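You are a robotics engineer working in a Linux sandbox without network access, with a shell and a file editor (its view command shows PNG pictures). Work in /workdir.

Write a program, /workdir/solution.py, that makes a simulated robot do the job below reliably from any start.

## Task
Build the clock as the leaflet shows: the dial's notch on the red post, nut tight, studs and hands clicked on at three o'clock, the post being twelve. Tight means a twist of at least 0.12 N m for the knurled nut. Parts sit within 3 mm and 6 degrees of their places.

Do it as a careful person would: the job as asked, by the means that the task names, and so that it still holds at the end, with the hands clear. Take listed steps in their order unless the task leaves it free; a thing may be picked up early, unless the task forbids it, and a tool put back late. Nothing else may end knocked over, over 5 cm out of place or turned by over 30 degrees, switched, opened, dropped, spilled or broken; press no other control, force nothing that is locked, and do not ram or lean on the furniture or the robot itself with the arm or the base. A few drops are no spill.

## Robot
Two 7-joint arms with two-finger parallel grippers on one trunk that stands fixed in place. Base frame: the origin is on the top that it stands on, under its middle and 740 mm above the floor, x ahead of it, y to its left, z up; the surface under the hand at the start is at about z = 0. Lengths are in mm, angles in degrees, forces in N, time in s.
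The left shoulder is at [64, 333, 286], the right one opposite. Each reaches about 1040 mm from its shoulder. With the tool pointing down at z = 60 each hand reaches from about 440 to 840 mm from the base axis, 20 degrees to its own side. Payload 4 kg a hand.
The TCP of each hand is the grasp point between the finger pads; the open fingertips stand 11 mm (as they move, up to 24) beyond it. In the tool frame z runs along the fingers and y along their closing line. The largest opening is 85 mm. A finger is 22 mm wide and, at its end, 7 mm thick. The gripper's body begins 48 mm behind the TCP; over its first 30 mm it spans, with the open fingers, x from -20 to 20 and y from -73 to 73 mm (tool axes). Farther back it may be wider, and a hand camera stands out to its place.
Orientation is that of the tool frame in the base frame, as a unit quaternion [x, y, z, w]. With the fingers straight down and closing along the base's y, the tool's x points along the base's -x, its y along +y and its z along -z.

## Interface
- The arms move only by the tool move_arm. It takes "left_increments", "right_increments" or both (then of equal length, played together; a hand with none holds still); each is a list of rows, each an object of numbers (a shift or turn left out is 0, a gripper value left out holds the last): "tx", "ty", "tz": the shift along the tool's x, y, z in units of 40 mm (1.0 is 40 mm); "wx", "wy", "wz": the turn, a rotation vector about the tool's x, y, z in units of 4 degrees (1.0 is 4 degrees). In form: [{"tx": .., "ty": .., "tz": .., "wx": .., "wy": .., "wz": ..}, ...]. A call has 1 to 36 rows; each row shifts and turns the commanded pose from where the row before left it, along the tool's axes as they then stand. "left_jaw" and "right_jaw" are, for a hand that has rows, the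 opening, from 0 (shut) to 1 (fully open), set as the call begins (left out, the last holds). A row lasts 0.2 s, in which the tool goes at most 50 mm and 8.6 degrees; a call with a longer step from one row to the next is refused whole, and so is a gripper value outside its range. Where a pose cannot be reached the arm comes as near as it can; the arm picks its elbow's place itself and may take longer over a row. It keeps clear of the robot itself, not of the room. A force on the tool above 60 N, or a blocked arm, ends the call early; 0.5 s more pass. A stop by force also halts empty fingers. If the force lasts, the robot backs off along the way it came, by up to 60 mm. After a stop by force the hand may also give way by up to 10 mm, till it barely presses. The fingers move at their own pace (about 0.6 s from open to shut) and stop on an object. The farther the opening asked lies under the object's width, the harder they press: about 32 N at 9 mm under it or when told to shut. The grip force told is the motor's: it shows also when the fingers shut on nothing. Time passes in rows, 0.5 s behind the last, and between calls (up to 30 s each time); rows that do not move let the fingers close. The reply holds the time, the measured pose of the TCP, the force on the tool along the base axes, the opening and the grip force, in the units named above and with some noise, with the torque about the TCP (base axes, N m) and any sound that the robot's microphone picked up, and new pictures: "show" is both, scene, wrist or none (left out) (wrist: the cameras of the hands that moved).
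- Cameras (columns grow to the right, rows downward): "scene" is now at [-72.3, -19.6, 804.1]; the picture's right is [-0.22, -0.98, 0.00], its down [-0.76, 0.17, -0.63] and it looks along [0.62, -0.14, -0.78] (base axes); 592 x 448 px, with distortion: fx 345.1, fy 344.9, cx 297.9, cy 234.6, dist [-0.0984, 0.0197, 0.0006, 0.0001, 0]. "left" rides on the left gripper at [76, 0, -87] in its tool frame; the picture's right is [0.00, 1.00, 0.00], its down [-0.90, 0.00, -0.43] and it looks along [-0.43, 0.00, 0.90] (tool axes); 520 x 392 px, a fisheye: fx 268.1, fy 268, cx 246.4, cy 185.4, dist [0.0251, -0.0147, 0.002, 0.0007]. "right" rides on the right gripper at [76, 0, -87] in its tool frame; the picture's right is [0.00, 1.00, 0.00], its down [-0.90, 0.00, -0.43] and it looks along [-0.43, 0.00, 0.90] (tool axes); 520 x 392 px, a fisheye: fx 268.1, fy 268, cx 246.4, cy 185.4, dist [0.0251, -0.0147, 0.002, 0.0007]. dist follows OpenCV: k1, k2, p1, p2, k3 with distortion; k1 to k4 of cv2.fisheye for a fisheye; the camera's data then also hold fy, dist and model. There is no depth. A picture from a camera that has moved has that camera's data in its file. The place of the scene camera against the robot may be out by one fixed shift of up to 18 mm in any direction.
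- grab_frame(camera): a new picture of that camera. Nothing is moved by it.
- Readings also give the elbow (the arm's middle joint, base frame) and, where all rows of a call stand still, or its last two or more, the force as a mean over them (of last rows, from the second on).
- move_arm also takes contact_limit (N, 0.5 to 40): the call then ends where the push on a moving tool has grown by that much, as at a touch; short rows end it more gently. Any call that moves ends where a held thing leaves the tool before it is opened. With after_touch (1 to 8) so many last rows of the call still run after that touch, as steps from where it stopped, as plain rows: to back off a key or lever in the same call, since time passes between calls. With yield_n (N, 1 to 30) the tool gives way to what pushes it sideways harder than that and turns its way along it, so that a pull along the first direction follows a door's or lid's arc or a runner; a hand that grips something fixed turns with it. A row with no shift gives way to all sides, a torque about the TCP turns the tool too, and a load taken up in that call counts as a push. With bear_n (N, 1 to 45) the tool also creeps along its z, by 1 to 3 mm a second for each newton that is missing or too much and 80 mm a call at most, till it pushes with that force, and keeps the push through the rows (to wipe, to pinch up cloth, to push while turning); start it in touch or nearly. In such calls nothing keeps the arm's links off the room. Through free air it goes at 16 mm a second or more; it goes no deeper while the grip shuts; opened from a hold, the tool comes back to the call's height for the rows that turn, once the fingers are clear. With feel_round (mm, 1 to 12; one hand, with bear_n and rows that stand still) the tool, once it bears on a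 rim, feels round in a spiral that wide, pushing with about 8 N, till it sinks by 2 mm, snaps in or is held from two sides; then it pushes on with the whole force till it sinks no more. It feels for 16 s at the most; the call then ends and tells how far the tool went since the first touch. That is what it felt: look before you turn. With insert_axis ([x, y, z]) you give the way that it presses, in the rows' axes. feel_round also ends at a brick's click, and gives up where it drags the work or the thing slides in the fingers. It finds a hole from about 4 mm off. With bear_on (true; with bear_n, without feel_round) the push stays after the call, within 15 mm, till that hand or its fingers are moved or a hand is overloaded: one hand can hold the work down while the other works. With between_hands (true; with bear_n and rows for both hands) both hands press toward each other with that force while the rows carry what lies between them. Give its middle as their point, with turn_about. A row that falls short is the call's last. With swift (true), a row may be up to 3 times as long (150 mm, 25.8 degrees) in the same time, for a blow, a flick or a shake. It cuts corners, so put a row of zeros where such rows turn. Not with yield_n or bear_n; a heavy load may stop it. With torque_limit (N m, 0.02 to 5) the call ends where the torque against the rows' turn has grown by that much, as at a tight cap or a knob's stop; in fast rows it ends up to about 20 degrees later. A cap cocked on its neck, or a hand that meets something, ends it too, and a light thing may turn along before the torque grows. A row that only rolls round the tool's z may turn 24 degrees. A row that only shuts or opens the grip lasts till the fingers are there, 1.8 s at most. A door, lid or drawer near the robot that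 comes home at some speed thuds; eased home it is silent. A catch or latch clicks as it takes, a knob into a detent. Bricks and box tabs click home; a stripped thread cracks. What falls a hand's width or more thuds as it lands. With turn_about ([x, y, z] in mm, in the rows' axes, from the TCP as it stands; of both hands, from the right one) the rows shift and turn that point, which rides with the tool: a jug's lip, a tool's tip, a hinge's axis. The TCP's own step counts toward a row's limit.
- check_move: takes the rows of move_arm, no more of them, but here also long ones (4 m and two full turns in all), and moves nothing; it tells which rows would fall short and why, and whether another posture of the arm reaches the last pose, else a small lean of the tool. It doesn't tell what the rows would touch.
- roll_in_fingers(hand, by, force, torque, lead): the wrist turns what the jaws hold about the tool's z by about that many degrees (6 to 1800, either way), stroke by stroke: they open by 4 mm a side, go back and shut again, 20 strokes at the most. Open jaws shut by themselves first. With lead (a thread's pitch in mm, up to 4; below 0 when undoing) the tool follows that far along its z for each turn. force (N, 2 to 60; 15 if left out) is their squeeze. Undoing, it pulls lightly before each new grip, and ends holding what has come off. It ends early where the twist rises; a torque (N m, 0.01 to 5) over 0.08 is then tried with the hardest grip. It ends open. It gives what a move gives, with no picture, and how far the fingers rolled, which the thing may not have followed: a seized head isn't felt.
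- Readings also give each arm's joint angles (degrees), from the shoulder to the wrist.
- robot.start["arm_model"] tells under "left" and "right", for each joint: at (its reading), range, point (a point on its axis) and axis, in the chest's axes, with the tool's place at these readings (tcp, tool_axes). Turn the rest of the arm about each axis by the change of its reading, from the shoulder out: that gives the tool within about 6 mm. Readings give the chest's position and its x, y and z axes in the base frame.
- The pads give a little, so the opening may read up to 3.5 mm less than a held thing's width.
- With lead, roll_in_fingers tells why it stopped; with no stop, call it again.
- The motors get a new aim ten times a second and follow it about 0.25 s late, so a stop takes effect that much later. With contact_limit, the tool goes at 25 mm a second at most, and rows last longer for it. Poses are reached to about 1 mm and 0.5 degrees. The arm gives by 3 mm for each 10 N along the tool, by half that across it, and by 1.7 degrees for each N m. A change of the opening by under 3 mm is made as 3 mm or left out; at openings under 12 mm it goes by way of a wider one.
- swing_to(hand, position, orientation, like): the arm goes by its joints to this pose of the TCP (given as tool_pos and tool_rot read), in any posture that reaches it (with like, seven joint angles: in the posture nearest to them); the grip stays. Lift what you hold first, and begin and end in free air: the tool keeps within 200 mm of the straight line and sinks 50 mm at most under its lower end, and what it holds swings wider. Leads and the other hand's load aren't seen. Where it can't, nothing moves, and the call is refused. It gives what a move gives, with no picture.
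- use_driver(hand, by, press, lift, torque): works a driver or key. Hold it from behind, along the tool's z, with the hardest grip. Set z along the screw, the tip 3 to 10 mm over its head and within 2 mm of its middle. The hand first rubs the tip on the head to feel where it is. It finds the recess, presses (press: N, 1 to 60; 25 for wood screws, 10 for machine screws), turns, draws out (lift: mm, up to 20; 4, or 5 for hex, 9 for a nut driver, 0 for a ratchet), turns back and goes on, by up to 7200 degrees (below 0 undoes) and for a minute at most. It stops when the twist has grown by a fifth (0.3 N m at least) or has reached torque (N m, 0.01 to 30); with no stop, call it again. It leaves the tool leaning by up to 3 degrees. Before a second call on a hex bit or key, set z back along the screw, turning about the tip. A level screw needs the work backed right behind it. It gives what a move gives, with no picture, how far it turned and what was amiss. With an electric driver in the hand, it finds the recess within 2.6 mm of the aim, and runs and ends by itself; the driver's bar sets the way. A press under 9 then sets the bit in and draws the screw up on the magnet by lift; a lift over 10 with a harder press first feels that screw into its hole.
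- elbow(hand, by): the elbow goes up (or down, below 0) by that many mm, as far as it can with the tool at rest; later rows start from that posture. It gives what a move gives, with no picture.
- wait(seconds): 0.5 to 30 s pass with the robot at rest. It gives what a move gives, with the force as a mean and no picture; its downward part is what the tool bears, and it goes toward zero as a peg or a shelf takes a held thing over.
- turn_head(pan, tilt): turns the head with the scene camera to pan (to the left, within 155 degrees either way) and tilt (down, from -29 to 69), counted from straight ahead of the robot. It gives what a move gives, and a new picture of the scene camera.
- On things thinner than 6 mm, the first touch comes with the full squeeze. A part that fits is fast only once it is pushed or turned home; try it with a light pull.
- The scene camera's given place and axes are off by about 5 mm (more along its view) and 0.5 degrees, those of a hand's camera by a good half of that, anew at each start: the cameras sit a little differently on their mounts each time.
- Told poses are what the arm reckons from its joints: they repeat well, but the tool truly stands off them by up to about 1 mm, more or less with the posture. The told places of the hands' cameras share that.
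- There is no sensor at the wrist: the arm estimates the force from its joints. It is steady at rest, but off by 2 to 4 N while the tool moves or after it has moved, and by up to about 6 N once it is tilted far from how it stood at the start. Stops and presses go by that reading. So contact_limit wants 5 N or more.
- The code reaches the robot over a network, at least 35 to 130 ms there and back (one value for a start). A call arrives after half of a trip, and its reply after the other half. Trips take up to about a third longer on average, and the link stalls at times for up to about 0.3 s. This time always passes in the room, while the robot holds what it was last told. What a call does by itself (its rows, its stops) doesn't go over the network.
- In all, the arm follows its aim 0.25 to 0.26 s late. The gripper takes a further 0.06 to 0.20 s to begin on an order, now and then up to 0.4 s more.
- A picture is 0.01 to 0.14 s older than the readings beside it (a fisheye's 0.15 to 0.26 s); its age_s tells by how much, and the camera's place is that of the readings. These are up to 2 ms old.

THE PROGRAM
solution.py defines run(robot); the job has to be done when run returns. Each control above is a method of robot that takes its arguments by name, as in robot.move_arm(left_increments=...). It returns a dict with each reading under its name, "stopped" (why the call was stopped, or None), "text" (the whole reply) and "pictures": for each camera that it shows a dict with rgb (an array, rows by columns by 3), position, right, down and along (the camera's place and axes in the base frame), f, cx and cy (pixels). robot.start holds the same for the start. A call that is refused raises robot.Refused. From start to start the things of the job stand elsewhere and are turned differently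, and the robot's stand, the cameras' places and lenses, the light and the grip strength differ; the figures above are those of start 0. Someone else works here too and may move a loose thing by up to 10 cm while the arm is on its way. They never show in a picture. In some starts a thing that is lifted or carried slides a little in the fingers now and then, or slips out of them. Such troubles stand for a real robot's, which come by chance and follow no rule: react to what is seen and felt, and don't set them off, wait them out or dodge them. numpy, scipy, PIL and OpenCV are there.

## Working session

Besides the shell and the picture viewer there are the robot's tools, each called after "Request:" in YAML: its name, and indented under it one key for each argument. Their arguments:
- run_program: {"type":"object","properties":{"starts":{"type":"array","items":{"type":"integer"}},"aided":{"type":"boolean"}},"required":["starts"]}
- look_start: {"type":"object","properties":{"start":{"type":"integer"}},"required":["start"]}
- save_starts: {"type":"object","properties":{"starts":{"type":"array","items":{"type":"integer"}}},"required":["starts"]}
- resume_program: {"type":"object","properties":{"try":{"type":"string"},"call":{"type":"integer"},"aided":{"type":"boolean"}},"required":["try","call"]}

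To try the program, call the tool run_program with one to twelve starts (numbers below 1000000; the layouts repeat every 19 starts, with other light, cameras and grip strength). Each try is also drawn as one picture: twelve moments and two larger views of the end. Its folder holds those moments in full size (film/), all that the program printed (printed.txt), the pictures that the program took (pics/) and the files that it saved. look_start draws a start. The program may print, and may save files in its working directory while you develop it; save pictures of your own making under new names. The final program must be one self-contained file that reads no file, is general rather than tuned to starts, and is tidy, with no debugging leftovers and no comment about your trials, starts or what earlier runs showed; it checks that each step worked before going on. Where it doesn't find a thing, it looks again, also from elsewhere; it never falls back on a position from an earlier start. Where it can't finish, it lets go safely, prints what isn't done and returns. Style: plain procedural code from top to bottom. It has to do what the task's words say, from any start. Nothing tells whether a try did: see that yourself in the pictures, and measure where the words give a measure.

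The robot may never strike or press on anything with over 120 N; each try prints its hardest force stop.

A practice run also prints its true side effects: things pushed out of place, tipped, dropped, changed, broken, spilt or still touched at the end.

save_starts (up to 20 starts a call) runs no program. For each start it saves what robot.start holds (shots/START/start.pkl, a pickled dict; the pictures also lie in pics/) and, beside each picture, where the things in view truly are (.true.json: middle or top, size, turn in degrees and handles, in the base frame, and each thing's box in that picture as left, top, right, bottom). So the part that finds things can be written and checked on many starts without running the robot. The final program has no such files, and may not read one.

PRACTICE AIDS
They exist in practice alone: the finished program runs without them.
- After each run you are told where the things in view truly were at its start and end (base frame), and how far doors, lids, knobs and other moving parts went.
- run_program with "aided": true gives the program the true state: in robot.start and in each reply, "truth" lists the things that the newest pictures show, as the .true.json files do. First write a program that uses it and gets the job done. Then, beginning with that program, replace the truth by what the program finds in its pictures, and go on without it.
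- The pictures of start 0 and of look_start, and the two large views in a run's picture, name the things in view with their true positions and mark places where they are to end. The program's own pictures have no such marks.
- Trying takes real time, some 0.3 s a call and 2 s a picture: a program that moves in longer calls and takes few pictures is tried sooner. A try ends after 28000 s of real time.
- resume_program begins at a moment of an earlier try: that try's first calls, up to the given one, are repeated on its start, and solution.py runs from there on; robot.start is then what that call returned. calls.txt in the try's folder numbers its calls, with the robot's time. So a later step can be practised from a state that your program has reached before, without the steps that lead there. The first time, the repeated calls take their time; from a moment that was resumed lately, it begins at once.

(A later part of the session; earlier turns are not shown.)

```bash
cd /workdir; cat src/d_find.py src/e_grasp.py
```

```text
# ---------------------------------------------------------------- finding the parts

def hand_outline(tip, widest, half_width):
    """The outline of a clock hand that points along x from its hub."""
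    return np.vstack([ring(6, 5.5, 2, count=24)[[4, 5, 6, 7, 8, 16, 17, 18, 19, 20]],
                      path([(-7, 3.2), (-16, 3.2), (-16, -3.2), (-7, -3.2)], 5.5, 2, 2),
                      path([(7, -3.2), (widest, -half_width), (tip, 0), (widest, half_width), (7, 3.2)], 5.5, 2, 3)])


def lying_stud_outline():
    """The outline of a stud on its side, its pin along x."""
    def face(x, radius, offsets):
        return [[x, y, 6 + np.sqrt(radius ** 2 - y ** 2), 180 * (x < 0), 2 * np.sqrt(radius ** 2 - y ** 2)] for y in offsets]

    sides = [[x, side * half, 6, side * 90, 0] for side in (1, -1) for half, xs in ((6, range(-2, 4)), (1.9, (6, 7, 8))) for x in xs]
    return np.array(sides + face(-4, 5, range(-3, 4)) + face(4, 6, (-4.5, -3.5, 3.5, 4.5)) + face(8.8, 2, (-0.5, 0.5)), float)


def part(outline, layer, shapes, length, width, turns=0, tips=(1.5, 3.5), squeeze=9):
    """How a part looks and how it is held.

    length is how far it reaches from its middle, width what the fingers span, turns the angle by which its looks
    repeat; tips are the heights over its underside that the fingertips may go down to."""
    rim = 2.5 + width / 12
    return dict(outline=outline, layer=layer, pattern=rimmed(rim, *shapes), size=length + rim, width=width, turns=turns,
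                tips=tips, squeeze=squeeze)


# A part's place is the middle of its underside (of a hand's hub, of a stud's head). A lying stud's pin points along its yaw.
PARTS = {
    "movement": part(box(27.8, 27.8, 15.6, 15.2), darkness, [strip(-28, 28, 28)], 42, 56, 90, tips=(8.5, 11.5)),
    "rubber washer": part(ring(10.8, 2.5, 2.5), darkness, [disc(11, 4.5)], 11, 22, tips=(-3,), squeeze=3),
    "brass washer": part(ring(8.3, 1.6, 1.6), yellowness, [disc(8, 4)], 8, 16, tips=(-3,)),
    "nut": part(ring(7.85, 8, 7.6), yellowness, [disc(7.8, 3.5)], 8, 16),
    "nut top": part(ring(7.6, 7), gleam, [disc(7.8, 3.5)], 8, 16),
    "stud": part(ring(5.7, 8, 7.6), yellowness, [disc(6)], 6, 12),
    "pin-up stud": part(ring(6.35, 8, 7.6), yellowness, [disc(6)], 6, 12),
    "lying stud": part(lying_stud_outline(), yellowness, [strip(-4, 4, 6), strip(4, 9, 2)], 9, 12, 360, tips=(1.5, 3)),
    "hour hand": part(hand_outline(45, 24, 5.5), darkness, [disc(6), strip(-16, 42, 3.5), strip(14, 32, 5)], 42, 12, 360, tips=(1.2,)),
    "minute hand": part(hand_outline(64, 35, 4.2), darkness, [disc(6), strip(-16, 58, 3.5)], 58, 12, 360, tips=(1.2,)),
}
HANDS = ("hour hand", "minute hand")
HAND_BIAS = np.array([0, 0, 1.4, 0, 0, 1.4])    # a hand's hub looks lower than it is, and its tip higher


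def spot(name, view, middle, z, reach, scale, count=1):
    """The likeliest places of a part that lies at about the height z, each with its score."""
    part = PARTS[name]
    middle_z = np.mean(part["outline"][:, 2] - part["outline"][:, 4] / 2)
    yaws = np.arange(0, part["turns"] or 1, min(250 / part["size"], 10))
    image = brassiness(view) if part["layer"] is yellowness else part["layer"](view)
    peaks = match(view, image, middle, z + middle_z, reach, scale, part["pattern"], part["size"], yaws, count)
    return [(place - [0, 0, middle_z, 0], score) for place, score in peaks]


def measure(name, views, place, play=3.0, shift=3.0):
    """A part's place as these views show it, and the share of its outline that they show there."""
    part = PARTS[name]
    widths = (7, 4, 3, 2, 2) if name == "movement" else (4, 3, 2, 2)
    spread = [shift, shift, play, 6 * bool(part["turns"]), 3 * play * (name == "movement"), 3 * play][:len(place)]
    return fit_place(views, part["layer"], part["outline"], place, spread, widths)


def clearest(name, view, places):
    """Of these places, the one where the view shows a part's outline most clearly."""
    image = PARTS[name]["layer"](view)
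    return max(places, key=lambda place: contrast(view, image, PARTS[name]["outline"], place))


def locate(name, views, guess):
    """Measures a part near a guess, from a view straight above it and a slanting one.

    The larger parts may lie aslant and cast shadows, so their fit is begun from several places."""
    size, origin = PARTS[name]["size"], camera_pose(views[0])[0]
    place, _ = spot(name, views[0], guess, guess[2], 30 if name == "movement" else 9 + size / 8, 0.3 + size / 100)[0]
    ray, starts = np.r_[(origin - place[:3]) / (origin[2] - place[2]), 0, 0, 0], [np.r_[place, 0, 0]]
    if name in HANDS:
        starts += [np.r_[place, 0, pitch] for pitch in (8, -8, 18, -18)]
    if name == "movement":
        starts += [np.r_[to_base(place, far * heading(way)), place[3], 0, 0] for far in (7, 14) for way in (0, 90, 180, 270)]
    starts = [clearest(name, views[1], [start + rise * ray for rise in range(-12, 17)]) for start in starts]
    return max((measure(name, views, start if size > 30 else start[:4]) for start in starts), key=lambda result: result[1])


def brass_kind(view, place):
    """Tells the brass parts apart by their middles, as seen from straight above."""
    def rings(layer, *radii):
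        image = layer(view)
        return [sample(image, project(view, to_base(place, ring(radius, 6)[:, :3]))) for radius in radii]

    middle, face, ground = (np.median(values) for values in rings(yellowness, 1.5, 4.8, 11))
    pin, head, outside = rings(brightness, 1.8, 3.7, 11)
    if middle - ground < 0.75 * (face - ground):
        return "nut" if pin.mean() < 0.8 * np.median(outside) else "brass washer"
    if head.std() > 0.05 * head.mean():
        return "lying stud"
    return "pin-up stud" if pin.mean() < 0.937 * head.mean() else "stud"


def identify(name, views, guess):
    """What lies near a guess, of the parts that look like this one: its kind, its place and its outline's share."""
    kinds = HANDS if name in HANDS else [name]
    if PARTS[name]["layer"] is yellowness:
        guess, _ = locate(name, views, guess)
        kinds = [brass_kind(views[0], guess)]
    return max(((kind, *locate(kind, views, guess)) for kind in kinds), key=lambda entry: entry[2])


def resting_place(kind, place):
    """A measured place, put level on the surface under it where a known one fits. A stud may stand on its pin."""
    place = np.r_[place, 0, 0][:6] + HAND_BIAS * (kind in HANDS)
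    if np.hypot(*place[4:]) > (2.5 if kind in HANDS else 4.5):
        return place
    u, v, z = to_local(known["board"], place[:3] + 0.8 * UP * (kind not in HANDS))
    levels = [0] + [top for x, y, half_x, half_y, top in [BOARD, RACK, BAR] + HAND_RESTS
                    if abs(u - x) < half_x + 4 and abs(v - y) < half_y + 4]
    if apart(place, known["jig"]) < 125:
        levels += JIG_LEVELS
    level = min(levels + [level + 5 for level in levels if kind == "stud"], key=lambda level: abs(level - z))
    return np.r_[place[:2], level if abs(level - z) < 3 else z, place[3], 0, 0]


def on_clock(view, place):
    """Whether the line of sight to a place passes through what has been built so far."""
    origin, radius = camera_pose(view)[0], DIAL_RADIUS + 5 if "dial" in known["fitted"] else 45
    return any(apart(origin + (place[:3] - origin) * (origin[2] - z) / (origin[2] - place[2]), known["jig"]) < radius for z in (50, 70))


def built_in(name, place):
    """Whether what looks like this part at this place belongs to the clock already."""
    seats = [STILL] + [HOLE_RADIUS * heading(way) for way in known["studded"]]
    return PARTS[name]["layer"] is yellowness and place[2] > 45 and any(apart(place, to_base(known["jig"], seat)) < 9 for seat in seats)


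def candidates(name, view):
    """The places in a look-out view that may hold a loose part, on the board or on the clock, the likeliest first."""
    scale = 1.3 + PARTS[name]["size"] / 40
    peaks = [(place, score) for place, score in spot(name, view, view["tool"][0], 10, 270, scale, 12)
             if np.all(np.abs(to_local(known["board"], place[:3])[:2]) < [520, 190]) and not on_clock(view, place)]
    if apart(view["tool"][0], known["jig"]) < 130:
        z, reach = (61, DIAL_RADIUS) if "dial" in known["fitted"] else (48 if known["fitted"] else 40, 50)
        peaks += [(place, score) for place, score in spot(name, view, known["jig"], z, reach, scale, 8) if not built_in(name, place)]
    fits = [(score, *measure(name, [view], place, 1.0)) for place, score in peaks]
    found = sorted(((score * (0.2 + share), place) for score, place, share in fits), key=lambda entry: -entry[0])
    log("  candidates", name, [(round(m, 2), np.round(to_local(known["board"], p[:3])).tolist()) for m, p in found[:6]])
    return [place for merit, place in found if merit > 0.05]


def close_views(guess):
    """A view from straight above a point and a slanting one."""
    lean, yaw = lean_for(guess), bearing(guess) + np.clip(roll_now(), 150, 210)
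    z = max(guess[2] + 70, 120 if apart(guess, known["jig"]) < 230 else 85)
    travel(at(guess, z) - at(downward(yaw, lean) @ CAMERA, 0), yaw, lean, jaw=85)
    above = look()
    travel(at(guess, z), yaw, lean, height=z)
    return above, look()


def guesses(name, hints):
    """Yields places to look for a part at: round where it left the fingers, the hints, then what the look-outs suggest."""
    if "lost at" in known:
        lost = known.pop("lost at")
        found = candidates(name, look_out(*to_local(known["board"], at(lost, 190))))
        yield from sorted([place for place in found if apart(place, lost) < 120][:3], key=lambda place: apart(place, lost))
    yield from hints
    for lookout in LOOKOUTS + [to_local(known["board"], at(known["jig"], 190))]:
        yield from candidates(name, look_out(*lookout))[:3]


def find(name, hints=()):
    """Searches for a loose part; gives its kind, its place and the two close views of it."""
    tried = []
    for guess in guesses(name, hints):
        if all(apart(guess, other) > 8 for other in tried):
            tried.append(guess)
            views = close_views(guess)
            kind, place, share = identify(name, views, guess)
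            log("  found", kind, place, share)
            if kind.endswith(name) and share > 0.45 and not (name == "stud" and built_in(name, place)):
                return kind, resting_place(kind, place), views
    raise Trouble("the %s is nowhere in sight" % name)



# ---------------------------------------------------------------- picking up and putting down

# How far along the fingers' width a small part may be taken from their middle, the best first.
SLIDES = (0, -3, 3, -5, 5, -7, 7, -11, 11, -16, 16, -22, 22)


def fixed_obstacles(with_hands=True):
    """Points along the upper edges of the fixtures, the jig and what is built on it."""
    blocks = [RACK, BAR] + [(*rest[:4], 24) for rest in HAND_RESTS if with_hands]
    on_board = [box(half_x, half_y, z, spacing=2) + [x, y, 0, 0, 0] for x, y, half_x, half_y, z in blocks]
    on_jig = [box(86, 86, 14), JIG_RIM, ring(3.5, 69, middle=(RED_POST_RADIUS, 0))]
    if "movement" in known["fitted"]:
        on_jig += [ring(8, 71), ring(2, SHAFT_TOP)]
    if "dial" in known["fitted"]:
        on_jig += [ring(DIAL_RADIUS, 61, count=120)] + [ring(6, 69, middle=HOLE_RADIUS * heading(way)[:2]) for way in known["studded"]]
    return np.vstack([to_base(known["board"], np.vstack(on_board)[:, :3]), to_base(known["jig"], np.vstack(on_jig)[:, :3])])


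def brass_around(views, place, reach):
    """Points on the tops of the brass things round a place: where all views that see a point show brass."""
    brass, sighted = True, False
    for view in views:
        top, seen, points = top_view(view, brassiness(view), place, 15, reach, 1.0)
        brass, sighted = brass & ((top > 0.24) | ~seen), sighted | seen
    solid = cv2.morphologyEx((brass & sighted).astype(np.uint8), cv2.MORPH_OPEN, np.ones((4, 4), np.uint8))
    return points[cv2.dilate(solid, np.ones((3, 3), np.uint8)) > 0] + 4.5 * UP


def clearance(points, position, rotation, inner, opening):
    """The least distance of these points from the gripper, its fingers anywhere between two openings."""
    x, y, z = ((points - position) @ rotation).T
    back, half = tip_reach(inner) - z, opening / 2
    half_x = np.interp(back, [20, 37, 48, 85, 100, 115], [11, 14, 20, 20, 38, 48])
    half_y = np.interp(back, [10, 18, 37, 48, 85, 100, 115], [half + 7.5, half + 14, half + 19, half + 33, 64 + half / 5, 64, 50])
    between = np.minimum(inner / 2 - np.abs(y), 68 - back)
    return float(np.min(np.max([np.abs(x) - half_x, np.abs(y) - half_y, between, -back], 0), initial=50))


def choose_grasp(kind, place, loose, yaws, slides, usable):
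    """The freest grasp of a part for which usable(grip) holds, as a grip with the tool's pose and the room round it.

    With a slide of over 8 mm the fingers come down beside the part and move in sideways, nudging loose things off.
    A washer that lies flat is too thin for the fingers' ends, and is pinched lightly with their corners."""
    width, slant, options = PARTS[kind]["width"], turn(turn(UP * place[3]) @ [*place[4:], 0]), []
    fixed, loose = (points[np.hypot(*(points - place[:3]).T[:2]) < 170] for points in (fixed_obstacles(kind not in HANDS), loose))
    leans, depths, squeeze = (0, -6, -12, -18, -24, -30), PARTS[kind]["tips"], PARTS[kind]["squeeze"]
    if kind.endswith("washer") and place[2] != BAR[4]:
        leans, depths, slides, squeeze = (-61, -54), (0,), (-7.2,), 2.1
    for lean in leans:
        for (rank, tips), yaw, slide in product(enumerate(depths), yaws, slides):
            rotation, entry = downward(yaw, lean), (slide - 5 * np.sign(slide)) * (abs(slide) > 8 and width < 30)
            position = (place[:3] + (tips - 11 * np.sin(np.radians(lean))) * UP + (slide - entry) * heading(yaw)
                        - tip_reach(width) * rotation[:, 2])
            grip = dict(kind=kind, lean=lean, yaw=yaw - place[3], offset=(place[:3] - position) @ rotation, tips=tips,
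                        entry=entry * heading(yaw), squeeze=squeeze)
            position, rotation = grip["pose"] = place[:3] + slant @ (position - place[:3]), slant @ rotation
            if not reachable(position, rotation) or not usable(grip):
                continue
            high, crowd = (points[points[:, 2] > place[2] + tips] for points in (fixed, loose))
            for spare in (13, 10) if kind == "movement" else (10, 7, 4.5):
                room = clearance(np.vstack([high, crowd]), position + grip["entry"], rotation, width, width + spare)
                if entry:
                    room = min(room, clearance(high, position, rotation, width, width + spare))
                merit = (min(room, 3) + 2 * min(room, 1) - 0.15 * abs(slide - slides[0]) - 2 * bool(entry) + 0.25 * spare
                         - 2.5 * rank - 0.002 * abs(roll_of(yaw, place) - roll_now()))
                options.append((merit, dict(grip, room=room, opening=width + spare)))
        if any(grip["room"] > 0 for _, grip in options):
            break
    return max(options, key=lambda option: option[0])[1] if options else None


def holding(grip):
    return -5 < gap() - PARTS[grip["kind"]]["width"] < 2.5 and known["reply"]["right_grip_force"] > 0.6


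def plan_grasp(kind, place, views, yaws=range(0, 360, 10), slides=SLIDES, usable=lambda grip: True):
    brass = brass_around(views, place, 130 if kind.endswith("washer") else 60 + PARTS[kind]["width"] / 4)
    others = brass[np.hypot(*(brass - place[:3]).T[:2]) > PARTS[kind]["width"] / 2 + (5.5 if kind == "lying stud" else 2.5)]
    grip = choose_grasp(kind, place, others, yaws, slides, usable)
    if grip is None:
        raise Trouble("the %s is out of reach" % kind)
    log("  grasp", {key: np.round(value, 1).tolist() for key, value in grip.items() if key not in ("kind", "pose")}, yaw_of(grip["pose"][1]))
    return grip


def pick_up(grip, place):
    """Takes a part as planned, after a last look at it. False where it has moved or didn't come along."""
    kind, (position, rotation), part = grip["kind"], grip["pose"], PARTS[grip["kind"]]
    travel(position + 32 * UP, yaw_of(rotation), grip["lean"], height=pose()[0][2], jaw=grip["opening"])
    seen, share = measure(kind, [look()], place, 0.0)
    log("  last look", seen - place, share)
    if share < 0.35 or apart(seen, place) > 2.5:
        return False
    error = at(seen - place, 0) / 2
    resting = grip["tips"] == 0
    if approach(position + error + grip["entry"] + resting * 3 * UP, rotation, limit=6) and grip["entry"].any():
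        shift(-grip["entry"], step=2, contact_limit=8)
    if resting:
        if shift(-5.5 * UP, step=0.8, contact_limit=5)["stopped"]:
            shift(-UP, still=1)
    if pose()[0][2] < position[2] + 2.5:
        grip["offset"] = (place[:3] + error - pose()[0]) @ pose()[1] * [1, 0, 1]
        set_jaw(part["width"] - grip["squeeze"])
    if not holding(grip):
        set_jaw(grip["opening"])
    shift(34 * UP, step=8)
    return holding(grip)


def check_grip(grip, view):
    """Measures how far the held part has slid along the fingers' width, and how far a hand has turned."""
    (position, rotation), kind = view["tool"], grip["kind"]
    place = np.r_[position + rotation @ grip["offset"], yaw_of(rotation) - grip["yaw"]]
    layer, outline, along = PARTS[kind]["layer"], PARTS[kind]["outline"], heading(yaw_of(rotation))
    if kind != "movement":
        view = dict(view, free=np.ones_like(view["free"]))
        outline = outline[10:] if kind in HANDS else outline[np.abs(np.cos(np.radians(outline[:, 3] - grip["yaw"]))) > 0.7]
    if kind == "rubber washer":
        outline = outline * [0.95, 0.95, 1, 1, 1]

    def moved(values):
        return place + np.r_[values[0] * along, values[1]]

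    image, turns = layer(view), range(-12, 13, 2) if kind in HANDS else [0]
    start = max(product(np.arange(-7, 7.1, 0.5), turns), key=lambda values: contrast(view, image, outline, moved(values)))
    values, share = fit([view], layer, lambda view, values: draw(view, outline, moved(values)), start, [3, 6 * (kind in HANDS)], (3, 2, 2))
    log("  in hand", kind, values, share, "true", true_offset(place) @ along)
    if share > 0.3:
        doubt = {"movement": 0.0, "rubber washer": 2.5, "hour hand": 0.0, "minute hand": 0.0}.get(kind, 1.0)
        seen = moved(values * [np.clip((abs(values[0]) - doubt) / 3, 0.25, 1), 1])
        grip["offset"], grip["yaw"] = (seen[:3] - position) @ rotation, yaw_of(rotation) - seen[3]


def seating(grip, seat, ways, margin=0):
    """The tool's pose that puts the held part at a seat, turned one of these ways, both in the clock's axes; or None."""
    for way in ways:
        rotation = downward(known["jig"][3] + way + grip["yaw"], grip["lean"])
        position = to_base(known["jig"], seat) - rotation @ grip["offset"]
        if reachable(position, rotation, margin):
            return position, rotation
    return None


def carry_aside(grip, roll):
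    """Carries the held part low over the board to beside the jig, and checks the grip there against the plain board."""
    here, jig = known["aim"]["right"][0], known["jig"]
    far = apart(here, jig)
    aside = at(jig, TRAVEL_Z) + (min(far, 170) * heading(angle_of(here - jig[:3])) if far > 100 else 170 * heading(known["board"][3]))
    if far > 170:
        travel(at(aside, here[2]), bearing(aside) + roll, grip["lean"], height=here[2], still=0)
    if holding(grip):
        travel(aside, bearing(aside) + roll, grip["lean"])
    if holding(grip):
        check_grip(grip, look())


def bring_over(grip, seat, ways):
    """Carries the held part over its seat and measures the jig there. Gives the pose that seats it, or None where it was lost."""
    for attempt in range(4):
        goal = seating(grip, seat, ways, 6) or seating(grip, seat, ways)
        if goal is None:
            raise Trouble("the seat of the %s is out of reach" % grip["kind"])
        if attempt == 0:
            carry_aside(grip, roll_of(yaw_of(goal[1]), goal[0]))
        if holding(grip):
            travel(at(goal[0], TRAVEL_Z), yaw_of(goal[1]), grip["lean"])
        if not holding(grip):
            return None
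        if not track_jig(look()):
            find_jig_again(grip["lean"])
            continue
        way = min(ways, key=lambda way: abs(wrap(known["jig"][3] + way + grip["yaw"] - yaw_of(goal[1]))))
        better = seating(grip, seat, [way], -8)
        if better is not None and apart(better[0], goal[0]) < 12:
            return better
    raise Trouble("the jig doesn't stay in its place")


def fetch(name, hints, seat, ways):
    """Finds a part, picks it up and brings it over its seat. Gives the grip and the pose that seats it, or None."""
    kind, place, views = find(name, hints)
    hints[:] = [place]
    if kind != name:
        hints[:] = turn_stud_over(kind, place, views)
        return None
    round_part = not PARTS[name]["turns"]
    yaws = np.arange(0, 360, 10) if round_part else place[3] + np.arange(0, 360, 180 if name in HANDS else 90)
    slides = {"movement": (0, -6, 6, -12, 12), "hour hand": (0,), "minute hand": (0,)}.get(name, SLIDES)
    grip = plan_grasp(kind, place, views, yaws, slides, lambda grip: seating(dict(grip, yaw=grip["yaw"] * (not round_part)), seat, ways, 10))
    if not pick_up(grip, place):
        return None
    hints.clear()
    if round_part:
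        grip["yaw"] = 0.0
    goal = bring_over(grip, seat, ways)
    return None if goal is None else (grip, *goal)


def let_go(grip, spare, z):
    """Opens the fingers a little and lifts the tool to the height z."""
    set_jaw(PARTS[grip["kind"]]["width"] + spare)
    move(at(known["aim"]["right"][0], z), step=8, still=2)
```

```bash
cd /workdir; cat src/f_dial.py src/g_steps.py
```

```text
# ---------------------------------------------------------------- the dial

PINCH_DEPTH = 20.0


def notch_way(view, dial):
    """The direction from the dial's middle to its red notch."""
    rim = np.array([[at(dial, dial[2] + 6) + radius * heading(way) for way in range(360)] for radius in (76, 78, 80, 82)])
    return float(uniform_filter1d(sample(redness(view), project(view, rim)).mean(0), 11, mode="wrap").argmax())


def sight_dial(guess):
    """Looks at the dial on its pedestal; gives its place, the yaw pointing to its notch."""
    for z in (170, 230):
        travel(at(guess, z) - 85 * heading(bearing(guess)), bearing(guess) + 180, min(lean_for(guess), -20), jaw=85)
        view = look()
        place, _ = match(view, brightness(view), guess, guess[2] + 6, 110, 2, rimmed(9, disc(DIAL_RADIUS, 70)), 95)[0]
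        place, _ = fit_place([view], brightness, ring(84.7, 6, 6, count=72), np.r_[at(place, guess[2]), 0], [10, 10, 0, 0], (8, 4))
        place, share = fit_place([view], brightness, dial_outline(), np.r_[place[:3], notch_way(view, place)], [3, 3, 0, 5])
        log("  dial", place, share)
        if share > 0.7:
            return place
    raise Trouble("the dial is not on its pedestal")


def spin_dial(middle, top, angle, yaw, lean):
    """Turns the dial about its middle by the friction of the open fingertips; yaw is the tool's at half the angle."""
    def touching(part, z):
        rotation = downward(yaw + (part - 0.5) * angle, lean)
        return at(middle, z) - rotation @ [-11, 0, tip_reach(85)], rotation

    travel(touching(0, top + 25)[0], yaw - angle / 2, lean, jaw=85)
    if np.linalg.norm(pose()[0] - touching(0, top + 25)[0]) > 12:
        raise Trouble("the dial is out of reach")
    move(*touching(0, top + 7), step=10)
    move(*touching(0, top - 8), step=1.5, contact_limit=5)
    z = (pose()[0] + pose()[1] @ [-11, 0, tip_reach(85)])[2] - 4
    move(*touching(0, z), step=2, still=1)
    follow("right", [touching(part, z) for part in np.linspace(0.1, 1, 10)], swing=5, still=1)
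    move(*touching(1, top + 30), step=10)


def pinching(way, tilt):
    """Tool pointing along way and down by tilt, one finger above the other, its camera on the left."""
    along, side = heading(way) * np.cos(np.radians(tilt)) - UP * np.sin(np.radians(tilt)), heading(way + 90)
    return np.c_[side, np.cross(along, side), along]


def wedge_gap(angle):
    """The opening at which fingers that stand at this angle to the dial touch both of its faces."""
    return (6 + PINCH_DEPTH * np.sin(np.radians(angle))) / np.cos(np.radians(angle))


def rim_pose(dial, way, lifted):
    """The tool's pose at the near rim while the dial is tipped by lifted over the far edge of its pedestal."""
    rotation, opening = pinching(way, 40 - lifted), wedge_gap(40 - 2 * lifted)
    corner = dial[:3] + 35 * heading(way) - 120 * pinching(way, lifted)[:, 2]
    return corner + rotation @ [0, opening / 2, PINCH_DEPTH - tip_reach(opening)], rotation


def pinch_way(dial):
    """The direction to pinch the dial in that keeps the gripper farthest from the jig."""
    def room(way):
        return min(clearance(obstacles, *rim_pose(dial, way, lifted), 0, wedge_gap(40 - 2 * lifted) + 8) for lifted in (0, 10, 20))

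    obstacles, straight = fixed_obstacles(), known["board"][3] + 180
    log("  pinch rooms", [round(room(straight + angle)) for angle in range(-30, 16, 5)])
    return straight + max(range(-30, 16, 5), key=lambda angle: min(room(straight + angle), 8) - abs(angle + 20) / 50)


def lift_dial(dial, way):
    """Wedges the fingers on the dial's rim, tips it until they lie flat on it, and lifts it. False where it stays behind."""
    position, rotation = rim_pose(dial, way, 0)
    travel(at(dial, 150) - 120 * heading(way), way - 90)
    before = position - 40 * rotation[:, 2]
    if not arrive([(before + 60 * UP, rotation), (before, rotation)], jaw=wedge_gap(40) + 8):
        raise Trouble("the dial is out of reach")
    if move(position, rotation, step=5, contact_limit=8, still=1)["stopped"] and np.linalg.norm(pose()[0] - position) > 4:
        move(before, rotation, step=10)
        return False
    set_jaw(0)
    follow("right", [rim_pose(dial, way, lifted) for lifted in np.linspace(2, 20, 10)], step=10, still=2)
    shift(40 * UP, step=8)
    return holding_dial()


def holding_dial():
    return 2 < gap() < 9


def return_dial(dial, way):
    """Lets the pinched dial down on its pedestal again."""
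    position, rotation = rim_pose(dial, way, 20)
    arrive([(at(pose()[0], max(pose()[0][2], TRAVEL_Z)), pose()[1]), (position + 60 * UP, rotation)], step=20, swing=4)
    approach(position, rotation, (12, 0), limit=5)
    set_jaw(12)
    follow("right", [rim_pose(dial, way, lifted) for lifted in np.linspace(18, 0, 10)], step=10, jaw=wedge_gap(40) + 8)
    position, rotation = known["aim"]["right"]
    arrive([(position - 40 * rotation[:, 2], rotation), (at(position - 40 * rotation[:, 2], 150), rotation)], step=10)
    arrive([(at(dial, 170) - 120 * heading(way), downward(way - 90))], jaw=85)


def lay_dial(dial, way):
    """Carries the pinched dial over the shaft and lowers it there, its notch at the red post.

    False where its hole misses the shaft; it is then still held."""
    def carrying(middle, z, way, tilt):
        return at(middle, z) - pinching(way, tilt) @ [0, -3, DIAL_RADIUS - PINCH_DEPTH + tip_reach(6)], pinching(way, tilt)

    jig = known["jig"] + known.pop("spoil", 0)  # log(
    final = way + wrap(jig[3] - dial[3])
    arrive([carrying(dial, TRAVEL_Z, way, 20), carrying(jig, TRAVEL_Z, final, 8)], step=20, swing=4)
    if holding_dial():
        approach(*carrying(jig, 65, final, 8), (33, 27, 22, 0), limit=5)
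    log("  dial lowered to", (pose()[0] - carrying(jig, 0, final, 8)[0]))
    if holding_dial() and (pose()[0] - carrying(jig, 0, final, 8)[0])[2] > 80.5:
        return False
    set_jaw(18)
    shift(-35 * heading(final), step=3, contact_limit=10)
    arrive([(known["aim"]["right"][0] + 80 * UP, known["aim"]["right"][1])])
    arrive([(at(jig, 190) - 60 * heading(final), downward(final - 90))], jaw=85)
    return True


def dial_on_jig():
    """Measures the dial on the jig from two sides: its place, and its tilt about x and y."""
    jig, views = known["jig"], []
    for roll in (130, 230) if roll_now() < 180 else (230, 130):
        travel(at(jig, 150) - 10 * heading(bearing(jig) + roll), bearing(jig) + roll, jaw=85)
        views.append(look())
    start = np.r_[at(jig, SEAT["dial"] + 3), jig[3], 0, 0]
    dial, _ = fit_place(views, brightness, ring(84.7, 6, 6, count=72), start, [5, 5, 5, 0, 4, 4], (14, 8, 4))
    dial, share = fit_place(views, brightness, dial_outline(), np.r_[dial[:3], notch_way(views[0], dial), dial[4:]], [3, 3, 3, 5, 3, 3])
    log("  dial on jig", dial - np.r_[jig, 0, 0], share)
    if share < 0.6 or apart(dial, jig) > 6:
        raise Trouble("the dial is not on the shaft")
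    return dial


def fit_dial():
    """Turns the dial on its pedestal so that it arrives notch to post, carries it over and sees that it lies flat."""
    dial = to_base(known["board"], PEDESTAL)
    for _ in range(20):
        dial = sight_dial(dial)
        way, jig = pinch_way(dial), known["jig"]
        final = known["board"][3] + wrap(jig[3] - known["board"][3], 90) + 180 - 27
        missing = wrap(jig[3] - (final - way) - dial[3])
        log("  dial way", way, "final", final, "missing", missing)
        if abs(missing) > 6:
            spin_dial(dial, dial[2] + 6, np.clip(missing / 0.95, -72, 72), bearing(dial) + 180, min(lean_for(dial), -15))
        elif sight_jig() and lift_dial(dial, way):
            if lay_dial(dial, way):
                break
            return_dial(dial, way)
    else:
        raise Trouble("the dial could not be brought onto the shaft")
    for attempt in range(5):
        dial, jig = dial_on_jig(), known["jig"]
        off = wrap(jig[3] - dial[3])
        if abs(dial[2] - SEAT["dial"]) < 2 and np.hypot(*dial[4:]) < 2 and abs(off) < 3:
            known["jig"] = np.r_[dial[:2], 0, dial[3]]
            return
        yaw = min((jig[3], jig[3] + 180), key=lambda yaw: abs(roll_of(yaw, jig) - 180))
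        spin_dial(jig, dial[2] + 6, off + np.sign(off) * (1 + attempt), yaw, -8)
    raise Trouble("the dial doesn't lie flat with its notch on the post")


# ---------------------------------------------------------------- the other parts, in the leaflet's order

BUSH = ring(4, BUSH_TOP, 18.5, count=20)
FREE_WAYS = (0, 180, 90, 270, 45, 135, 225, 315)


def height_at(name, seat, way=0.0):
    """Measures a part that stands over its seat, from where the tool is: its place, and the share of its outline."""
    view = look()
    track_jig(view)
    place = np.r_[to_base(known["jig"], seat), known["jig"][3] + way]
    turns = np.arange(-14, 15, 2) if name in HANDS else [0]
    start = clearest(name, view, [place + [0, 0, rise, angle] for rise in range(-1, 20) for angle in turns])
    seen, share = measure(name, [view], start, 3.0, 0.4)
    log("  height", name, seen - place, share)
    return seen - place, share


def fit_movement():
    hints, seat = [], [0, 0, SEAT["movement"]]
    for _ in range(6):
        fetched = fetch("movement", hints, seat, (0, 90, 180, 270))
        if fetched is None:
            continue
        grip, position, rotation = fetched
        if approach(position + 9 * UP, rotation):
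            shift(-11 * UP, step=1.5, contact_limit=6)
        log("  movement at", pose()[0] - position)
        let_go(grip, 12, 100)
        jig = known["jig"]
        views = close_views(at(jig, SEAT["movement"]))
        track_jig(views[0])
        jig = known["jig"]
        body, share = fit_place(views, darkness, box(28.3, 28.3, 16, 9), np.r_[at(jig, SEAT["movement"] + 2), jig[3]], [3, 3, 4, 4], (7, 4, 3, 2))
        shaft, shown = fit_place(views, yellowness, BUSH, np.r_[at(body, 0), 0], [2, 2, 0, 0])
        log("  movement seat", body - jig, share, shaft - jig, shown)
        if share > 0.6 and apart(body, jig) < 2 and body[2] < SEAT["movement"] + 1 and apart(shaft, jig) < 2.5:
            known["rim"] = JIG_RIM - np.r_[to_local(jig, shaft[:3]), 0, 0]
            known["jig"] = np.r_[shaft[:3], jig[3]]
            return
        hints[:] = [body]
    raise Trouble("the movement doesn't sit in the jig")


def thread_on(name, hints):
    """Lowers a washer or the nut over the shaft and lets go of it.

    Gives the height at which it left the fingers, or None where it never got to the shaft."""
    seat = [0, 0, SEAT[name]]
    ways = sorted(FREE_WAYS, key=lambda way: abs(roll_of(known["jig"][3] + way, known["jig"]) - 180))
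    fetched = fetch(name, hints, seat, ways)
    for attempt in range(4):
        if fetched is None:
            return None
        grip, position, rotation = fetched
        last = SEAT[name] + 1.3 - min(grip["tips"], 0)
        approach(position + (last - SEAT[name]) * UP, rotation, np.array([SHAFT_TOP + 9, SHAFT_TOP + 3, 79.5, 72.5, last]) - last, limit=5)
        reached = SEAT[name] + pose()[0][2] - position[2]
        log("  threaded to", reached, pose()[0] - position)
        if holding(grip) and name != "rubber washer" and (75 if name == "nut" else BUSH_TOP - 2) < reached < 80:
            feel_in(8)
            reached = SEAT[name] + pose()[0][2] - position[2]
        if reached < 80 or not holding(grip) or attempt == 3:
            break
        goal = bring_over(grip, seat, ways)
        fetched = None if goal is None else (grip, *goal)
    let_go(grip, 10, 115)
    return reached


def settle(top):
    """Presses a washer down the shaft with the fingertips; gives how far above its proper top they come to rest."""
    for roll in (180, 130, 230, 90):
        sight_jig()
        rest = press_home(known["jig"], bearing(known["jig"]) + roll, 0, 11, top, 5)
        if rest < 1.3:
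            return rest
    raise Trouble("a washer is stuck on the shaft")


def fit_washer(name):
    hints, top = [], SEAT[name] + (2.8 if name == "rubber washer" else 1.6)
    for _ in range(10):
        reached = thread_on(name, hints)
        if reached is not None and (reached < SEAT[name] + 6 or settle(top) > -0.9 or reached < SHAFT_TOP - 3):
            return
    raise Trouble("the %s isn't on the shaft" % name)


def screw_down():
    """Rolls the nut down its thread until it resists with more than the twist asked for. False where it never does."""
    for _ in range(7):
        sight_jig()
        approach(at(known["jig"], SEAT["nut"] + 4 + tip_reach(16)), known["aim"]["right"][1], (16, 8, 0))
        reply = command("roll_in_fingers", hand="right", by=1800, force=20, torque=0.18, lead=0.75)
        known["aim"]["right"] = pose()
        move(at(pose()[0], 118), step=8, still=2)
        if "torque asked" in str(reply["stopped"]):
            return True
        error, share = height_at("nut top", [0, 0, SEAT["nut"]])
    return False


def fit_nut():
    hints = []
    for _ in range(5):
        if thread_on("nut", hints) is None:
            continue
        error, share = height_at("nut top", [0, 0, SEAT["nut"]])
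        if share > 0.4 and error[2] < 10 and screw_down():
            error, share = height_at("nut top", [0, 0, SEAT["nut"]])
            if error[2] < 2.5:
                return
    raise Trouble("the nut isn't tight")


def snapped():
    return "snap" in known["sounds"]


def feel_in(push):
    """Feels the held part off a rim and into its seat."""
    shift(STILL, still=3, bear_n=push, feel_round=2.5, insert_axis=[float(value) for value in -UP @ pose()[1]])
    known["aim"]["right"] = pose()


def push_down(lowest, most):
    """Pushes down step by step until something clicks, the force is too much or the tool is at its lowest."""
    rest = force()[2]
    for _ in range(14):
        if snapped() or force()[2] - rest > most or pose()[0][2] < lowest:
            break
        shift(-2.5 * UP, still=1)


def lower_in(position, rotation, lifts):
    """Lowers the held part to just over the pose that seats it. False where it stays on the rim of its seat."""
    known["sounds"] = ""
    approach(position + 2 * UP, rotation, lifts, limit=5)
    log("  lowered to", pose()[0] - position)
    if 3.5 < pose()[0][2] - position[2] < 8:
        feel_in(9)
        log("  felt to", pose()[0] - position)
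    return pose()[0][2] - position[2] <= 3.5


def press_home(point, yaw, lean, opening, top, most=40):
    """Presses on a part with the fingertips, either side of what stands in its middle, until it clicks or resists.

    Gives how far above the part's proper top they got to."""
    rotation, known["sounds"] = downward(yaw, lean), ""
    position = at(point, top) - tip_reach(opening) * rotation[:, 2]
    start = max(position[2] + 22, 113)
    travel(at(position, start), yaw, lean, height=pose()[0][2], jaw=opening)
    approach(position, rotation, (start - position[2], start - position[2] - 3, 0), limit=6)
    if most < 8 and pose()[0][2] > position[2] + 4:
        feel_in(8)
    push_down(position[2] - 3, most)
    rest = pose()[0][2] - position[2]
    log("  pressed to", pose()[0] - position, force(), snapped())
    move(at(position, start + 3), step=8)
    set_jaw(26)
    return rest


def place_part(name, hints, seat, ways, lifts):
    """Fetches a stud or a hand and lowers it into its seat. Gives the grip and the pose that seats it, or None."""
    fetched = fetch(name, hints, seat, ways)
    for _ in range(4):
        if fetched is None or lower_in(*fetched[1:], lifts):
            return fetched
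        goal = bring_over(fetched[0], seat, ways)
        fetched = None if goal is None else (fetched[0], *goal)
    raise Trouble("the %s doesn't go into its seat" % name)


def fit_stud(way):
    hints, seat = [], HOLE_RADIUS * heading(way) + SEAT["stud"] * UP
    for _ in range(10):
        placed = place_part("stud", hints, seat, way + np.array(FREE_WAYS[:2] if way == 0 else FREE_WAYS), (16, 10, 5, 0))
        if placed is None:
            continue
        grip, position, rotation = placed
        push_down(position[2] - 1.5, 22)
        log("  pushed to", pose()[0] - position, force(), snapped())
        let_go(grip, 8, 115)
        if not snapped():
            press_home(to_base(known["jig"], seat), yaw_of(rotation) + 90 * (way == 0), grip["lean"], 0, SEAT["stud"] + 8)
        if snapped():
            known["studded"].append(way)
            return
        hints[:] = [to_base(known["jig"], seat)]
    raise Trouble("a stud isn't clicked in")


def fit_studs():
    """The hole nearest to the rack comes last: studs that lie wrong are stood up in it."""
    for way in sorted((0, 90, 180, 270), key=lambda way: -abs(wrap(known["jig"][3] + way - known["board"][3]))):
        fit_stud(way)


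def fit_hand(name):
    hints, seat, way = [], [0, 0, SEAT[name]], -90 if name == "hour hand" else 0
    for _ in range(6):
        placed = place_part(name, hints, seat, [way], np.array([SHAFT_TOP + 8, SHAFT_TOP + 2.5, SEAT[name] + 2]) - SEAT[name] - 2)
        if placed is None:
            continue
        grip, position, rotation = placed
        push_down(position[2] - 1.5, 26)
        log("  pushed to", pose()[0] - position, force(), snapped())
        let_go(grip, 10, 130)
        error, share = height_at(name, seat, way)
        across = min(known["jig"][3] + way + np.array([90, -90]), key=lambda yaw: abs(roll_of(yaw, known["jig"]) - 180))
        for _ in range(2):
            if not snapped() and share > 0.4 and abs(error[3]) < 3.5 and error[2] < 4:
                press_home(known["jig"], across, 0, 14, SEAT[name] + 5.5)
                error, share = height_at(name, seat, way)
        if snapped():
            return
        hints[:] = [to_base(known["jig"], seat)]
    raise Trouble("the %s isn't clicked on" % name)
```

```bash
cd /workdir; cat src/h_turn.py src/y_run.py src/zdev.py; cat build.py full.py drop.py x3.py lg.sh lg2.sh | head -230
```

```text
# ---------------------------------------------------------------- studs that lie wrong

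def free_spot(grip, lean, views):
    """The tool's pose that sets the held stud down on a free patch of the board, leaning by so much."""
    board, options = known["board"], []
    brass = brass_around(views, to_base(board, [230, -40, 0]), 170)
    obstacles = np.vstack([fixed_obstacles(), brass[::3]])
    middle = grip["offset"] + 4 * UP @ grip["pose"][1]
    for u, v, angle in product(range(130, 200, 15), range(-110, 21, 15), (0, -15, 15, -30)):
        rotation, point = downward(board[3] + angle, lean), to_base(board, [u, v, BOARD[4] + 7])
        position = point - rotation @ middle
        room = min(clearance(obstacles, position, rotation, 12, 24), np.hypot(*(obstacles - point).T[:2]).min() - 22)
        options.append((min(room, 10) - abs(v + 50) / 100 - abs(angle) / 30, room, position, rotation, point))
    best = max(options, key=lambda option: option[0])
    log("  free spot", best[1], to_local(board, best[4]), yaw_of(best[3]) - board[3])
    return best[2:]


def lay_stud(grip, lean):
    """Sets the held stud down on its side on the board; gives the point where it lies."""
    travel(to_base(known["board"], [210, -40, 170]), known["board"][3] + 90)
    position, rotation, point = free_spot(grip, lean, [look()])
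    travel(position + 35 * UP, yaw_of(rotation), lean)
    approach(position - 1.5 * UP, rotation, (14, 7, 0), limit=5)
    set_jaw(16)
    set_jaw(22)
    shift(30 * UP, step=6)
    return at(point, BOARD[4])


def stand_stud(grip):
    """Turns a stud that was picked up lying, and drops its pin into the dial's nearest hole; gives that point."""
    way = min((0, 90, 180, 270), key=lambda way: abs(wrap(known["jig"][3] + way - known["board"][3])))
    seat = HOLE_RADIUS * heading(way) + SEAT["stud"] * UP
    upright = dict(kind="stud", lean=-86, yaw=0.0, offset=grip["offset"] + 6 * UP @ grip["pose"][1] + [-4, 0, 0])
    rotation = downward(known["jig"][3] + way, upright["lean"])
    travel(to_base(known["jig"], seat + 25 * UP) - rotation @ upright["offset"], yaw_of(rotation), upright["lean"])
    if holding(grip):
        view = look()
        track_jig(view)
        check_grip(upright, view)
        position = to_base(known["jig"], seat) - rotation @ upright["offset"]
        lower_in(position, rotation, (14, 8, 5, 0))
        log("  stood at", pose()[0] - position)
        set_jaw(20)
        shift(30 * UP, step=6)
    return to_base(known["jig"], seat)


def turn_stud_over(kind, place, views):
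    """Gives a stud that lies wrong a quarter turn, or moves it to where there is room for that.

    Gives the places to look for it at afterwards."""
    grip = plan_grasp(kind, place, views, [place[3]] if kind == "lying stud" else range(0, 360, 10), (-7, -6, -8))
    cramped = grip["room"] < -0.5
    if cramped:
        grip = plan_grasp(kind, place, views)
    if not pick_up(grip, place):
        return [place]
    if cramped:
        return [lay_stud(grip, grip["lean"])]
    return [stand_stud(grip) if kind == "lying stud" else lay_stud(grip, -66)]


# ---------------------------------------------------------------- the job

STEPS = [("movement", fit_movement), ("rubber washer", lambda: fit_washer("rubber washer")), ("dial", fit_dial),
         ("brass washer", lambda: fit_washer("brass washer")), ("nut", fit_nut), ("studs", fit_studs),
         ("hour hand", lambda: fit_hand("hour hand")), ("minute hand", lambda: fit_hand("minute hand"))]


def survey():
    """Moves the left arm out of the way, brings the right one into its working posture and measures the bench."""
    move(at(pose()[0], 370))
    move([330, 220, 380], hand="left")
    if np.abs(np.array(known["reply"]["right_joint angles"]) - POSTURE)[:3].max() > 45:
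        command("swing_to", hand="right", position=[450, -480, 380], orientation=[0, 1, 0, 0], like=POSTURE)
        known["aim"]["right"] = pose()
    find_board()
    find_jig()
    measure_board()


def park():
    travel(to_base(known["board"], [200, 0, 280]), known["board"][3] + 45, jaw=85)


def run(robot):
    known.update(robot=robot, reply=robot.start, sounds="", fitted=[], studded=[], mount={"right": np.zeros(6), "scene": np.zeros(6)})
    known["aim"] = {hand: pose(hand) for hand in ("left", "right")}
    try:
        survey()
        for name, step in STEPS:
            step()
            known["fitted"].append(name)
    except Trouble as trouble:
        print("Stopped: %s. Not done: %s." % (trouble, ", ".join(name for name, _ in STEPS if name not in known["fitted"])))
    park()
# ---- development hooks
import pickle as _pk, sys as _sys
np.set_printoptions(linewidth=200, suppress=True, precision=2)
_look, _command, _print = look, command, print
_log = open("log.txt", "w")
def log(*a): _print(*a, file=_log, flush=True)
def print(*a): log(*a); _print(*a)
def _state(): return {k: x for k, x in known.items() if k not in ("robot", "reply")}
def _truth(r):
    if "truth" in r: known["truth"] = r["truth"]
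def tru(name):
    return [t for t in known.get("truth", []) if t["name"] == name]
def look(camera="right"):
    r = known["robot"].grab_frame(camera=camera); _truth(r)
    v = view_of(r["pictures"][camera], camera)
    n = known["npic"] = known.get("npic", 0) + 1
    d = {k: x for k, x in v.items() if k not in ("image", "free")}
    known["ncall"] = known.get("ncall", 0) + 1
    d["known"] = _state()
    d["who"] = [_sys._getframe(i).f_code.co_name for i in (1, 2)]
    _pk.dump(d, open("v%03d.pkl" % n, "wb"))
    log("   [%d] pic %d %s %s" % (known["ncall"], n, camera, d["who"]))
    if "truth" in r: open("truth.txt", "a").write("pic %d: %s\n" % (n, "; ".join("%s %s y%s t%s" % (t["name"], t["centre"], t["yaw"], t["tilt"]) for t in r["truth"] if t["name"] not in ("leaflet", "clock work board"))))
    return v
def command(name, **a):
    known["ncall"] = known.get("ncall", 0) + 1
    r = _command(name, **a)
    h = "left" if ("left_increments" in a or a.get("hand") == "left") else "right"
    opts = {k.replace("_increments", "").replace("contact_limit", "cl"): (len(x) if k.endswith("increments") else (round(x, 2) if isinstance(x, float) else x)) for k, x in a.items() if k not in ("position", "orientation", "like") and x is not None}
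    extra = {k: x for k, x in r.items() if not k.startswith(("left", "right", "chest", "head", "stopped")) and k not in ("text", "pictures", "t", "stopped", "truth")}
    e = pose(h)[0] - known["aim"][h][0]
    log("   [%d] t%.0f %s%s p%s e%s F%s g%s/%s %s %s" % (known["ncall"], r["t"], "" if name == "move_arm" else name, str(opts).replace("'", ""), r[h + "_tool_pos"], np.round(e, 1), r[h + "_ft_force"], r[h + "_finger_gap"], r[h + "_grip_force"], (r["stopped"] or "")[:250], str(extra)[:500] if extra else ""))
    open("texts.txt", "a").write("[%d] %s\n" % (known["ncall"], r["text"]))
    return r
def mark(label):
    _pk.dump(_state(), open("state_%s.pkl" % label, "wb")); log("== mark", label, "call", known.get("ncall", 0))
def begin(robot, path=None):
    known.update(robot=robot, reply=robot.start, sounds="", fitted=[], studded=[], mount={c: np.zeros(6) for c in ("left", "right", "scene")})
    known["aim"] = {h: pose(h) for h in ("left", "right")}
    _truth(robot.start)
    if path:
        known.update(_pk.loads(path))
def true_offset(place):
    T = [np.array(t["centre"]) - place[:3] for t in known.get("truth", [])]
    return min(T, key=lambda d: np.hypot(*d[:2]) + 0.3 * abs(d[2] - 5)) if T else np.zeros(3)
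"""build.py exp.py [run label|picNo]: solution.py = src + dev hooks + experiment"""
import sys,glob,pickle
s=''.join(open(f).read() for f in sorted(glob.glob('/workdir/src/[a-y]_*.py')))
if len(sys.argv)>1:
    s+='\n'+open('/workdir/src/zdev.py').read()
    st=None
    if len(sys.argv)>2:
        R=glob.glob(f'/workdir/runs/{sys.argv[2]}')[0]
        d=pickle.load(open(f'{R}/v{int(sys.argv[3]):03d}.pkl','rb'))['known'] if sys.argv[3].isdigit() else pickle.load(open(f'{R}/state_{sys.argv[3]}.pkl','rb'))
        d.pop('aim',None); d.pop('truth',None)
        st=pickle.dumps(d); print('resume at call',d['ncall'])
    s+=f'\nSTATE={st!r}\n'+open(sys.argv[1]).read()
open('/workdir/solution.py','w').write(s.rstrip('\n')+'\n')
compile(s,'solution.py','exec')
def run(robot):
    begin(robot,STATE)
    import traceback
    try:
        if STATE is None: survey(); mark('survey')
        for name, step in STEPS:
            if name in known['fitted']: continue
            step(); known["fitted"].append(name); mark(name.replace(' ','_'))
        print('all done')
    except Trouble as trouble:
        print("Stopped:", trouble, known['fitted'])
    except Exception:
        print(traceback.format_exc()[-900:])
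    park()
_bo=bring_over
RNG=np.random.RandomState()
DROPS={}
def bring_over(grip, seat, ways):
    if DROPS.get(grip['kind']):
        lo,hi=DROPS[grip['kind']].pop(0)
        r=RNG.uniform(lo,hi); d=heading(known['board'][3]+RNG.uniform(-25,15))
        z=125 if r<150 else pose()[0][2]
        p=at(known['jig'],z)+r*d
        travel(p+45*d, yaw_of(pose()[1]), grip['lean'], height=125 if apart(pose()[0],known['jig'])<170 else z)
        move(p-15*d,step=16,jaw=PARTS[grip['kind']]['width']+10); known['lost at']=pose()[0]
        look(); T=tru({'movement':'clock movement','nut':'knurled nut','stud':'hour stud'}.get(grip['kind'],grip['kind']))
        T=min(T,key=lambda t:apart(t['centre'],p)) if T else None
        log('DROP',grip['kind'],round(r),T and (np.round(to_local(known['jig'],T['centre'])),T['centre'],T['tilt']))
        return None
    return _bo(grip, seat, ways)
def run(robot):
    begin(robot,STATE)
    RNG.seed(int(abs(robot.start['right_tool_pos'][0]*10)))
    DROPS.update({k:list(v) for k,v in PLAN.items()})
    import traceback
    try:
        if STATE is None: survey(); mark('survey')
        for name, step in STEPS[:LAST]:
            if name in known['fitted']: continue
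            step(); known["fitted"].append(name); mark(name.replace(' ','_'))
        print('all done')
    except Trouble as trouble:
        print("Stopped:", trouble, known['fitted'])
    except Exception:
        print(traceback.format_exc()[-900:])
    park()
_bo=bring_over
RNG=np.random.RandomState()
DROPS={}
def bring_over(grip, seat, ways):
    if DROPS.get(grip['kind']):
        lo,hi=DROPS[grip['kind']].pop(0)
        r=RNG.uniform(lo,hi); d=heading(known['board'][3]+RNG.uniform(-25,15))
        z=125 if r<150 else pose()[0][2]
        p=at(known['jig'],z)+r*d
        travel(p+45*d, yaw_of(pose()[1]), grip['lean'], height=125 if apart(pose()[0],known['jig'])<170 else z)
        move(p-15*d,step=16,jaw=PARTS[grip['kind']]['width']+10); known['lost at']=pose()[0]
        look(); T=tru({'movement':'clock movement','nut':'knurled nut','stud':'hour stud'}.get(grip['kind'],grip['kind']))
        T=min(T,key=lambda t:apart(t['centre'],p)) if T else None
        log('DROP',grip['kind'],round(r),T and (np.round(to_local(known['jig'],T['centre'])),T['centre'],T['tilt']))
        return None
    return _bo(grip, seat, ways)
def run(robot):
    begin(robot,STATE)
    RNG.seed(int(abs(robot.start['right_tool_pos'][0]*10)))
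    DROPS.update({k:list(v) for k,v in PLAN.items()})
    import traceback
    try:
        if STATE is None: survey(); mark('survey')
        for name, step in STEPS[:LAST]:
            if name in known['fitted']: continue
            step(); known["fitted"].append(name); mark(name.replace(' ','_'))
        print('all done')
    except Trouble as trouble:
        print("Stopped:", trouble, known['fitted'])
    except Exception:
        print(traceback.format_exc()[-900:])
    park()
LAST=8
PLAN={'movement':[(160,220)],'rubber washer':[(130,200)],'brass washer':[(130,200),(30,70)],'nut':[(130,200),(25,70)],'stud':[(25,70)],'hour hand':[(160,200)],'minute hand':[(130,160)]}
#!/bin/bash
# lg.sh run [from-regex] [to-regex] : the log without plain moves
f=runs/$1/log.txt
sed -n "/${2:-.}/,/${3:-zzzz}/p" $f | grep -v "^   \[[0-9]*\] t[0-9]* {right: [0-9]*\(, right_jaw: [0-9.]*\)\?} .*g[0-9./]*  *$" | grep -v "^   \[[0-9]*\] pic" | sed 's/; the commanded pose is now the measured one//; s/stopped in row \([0-9]*\) (right hand)/STOP\1/; s/the right tool went since the first touch/went/' | cut -c1-${W:-190}
#!/bin/bash
# lg2.sh run [from] [to]: only the measurements and the stops
./lg.sh "$@" | grep -v "cl: [0-9]*} .*g[0-9./]*  *$" | grep -v "^  track\|^  candidates" | sed 's/: the force on the tool changed.*//; s/insert_axis: \[[^]]*\]//' 
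```

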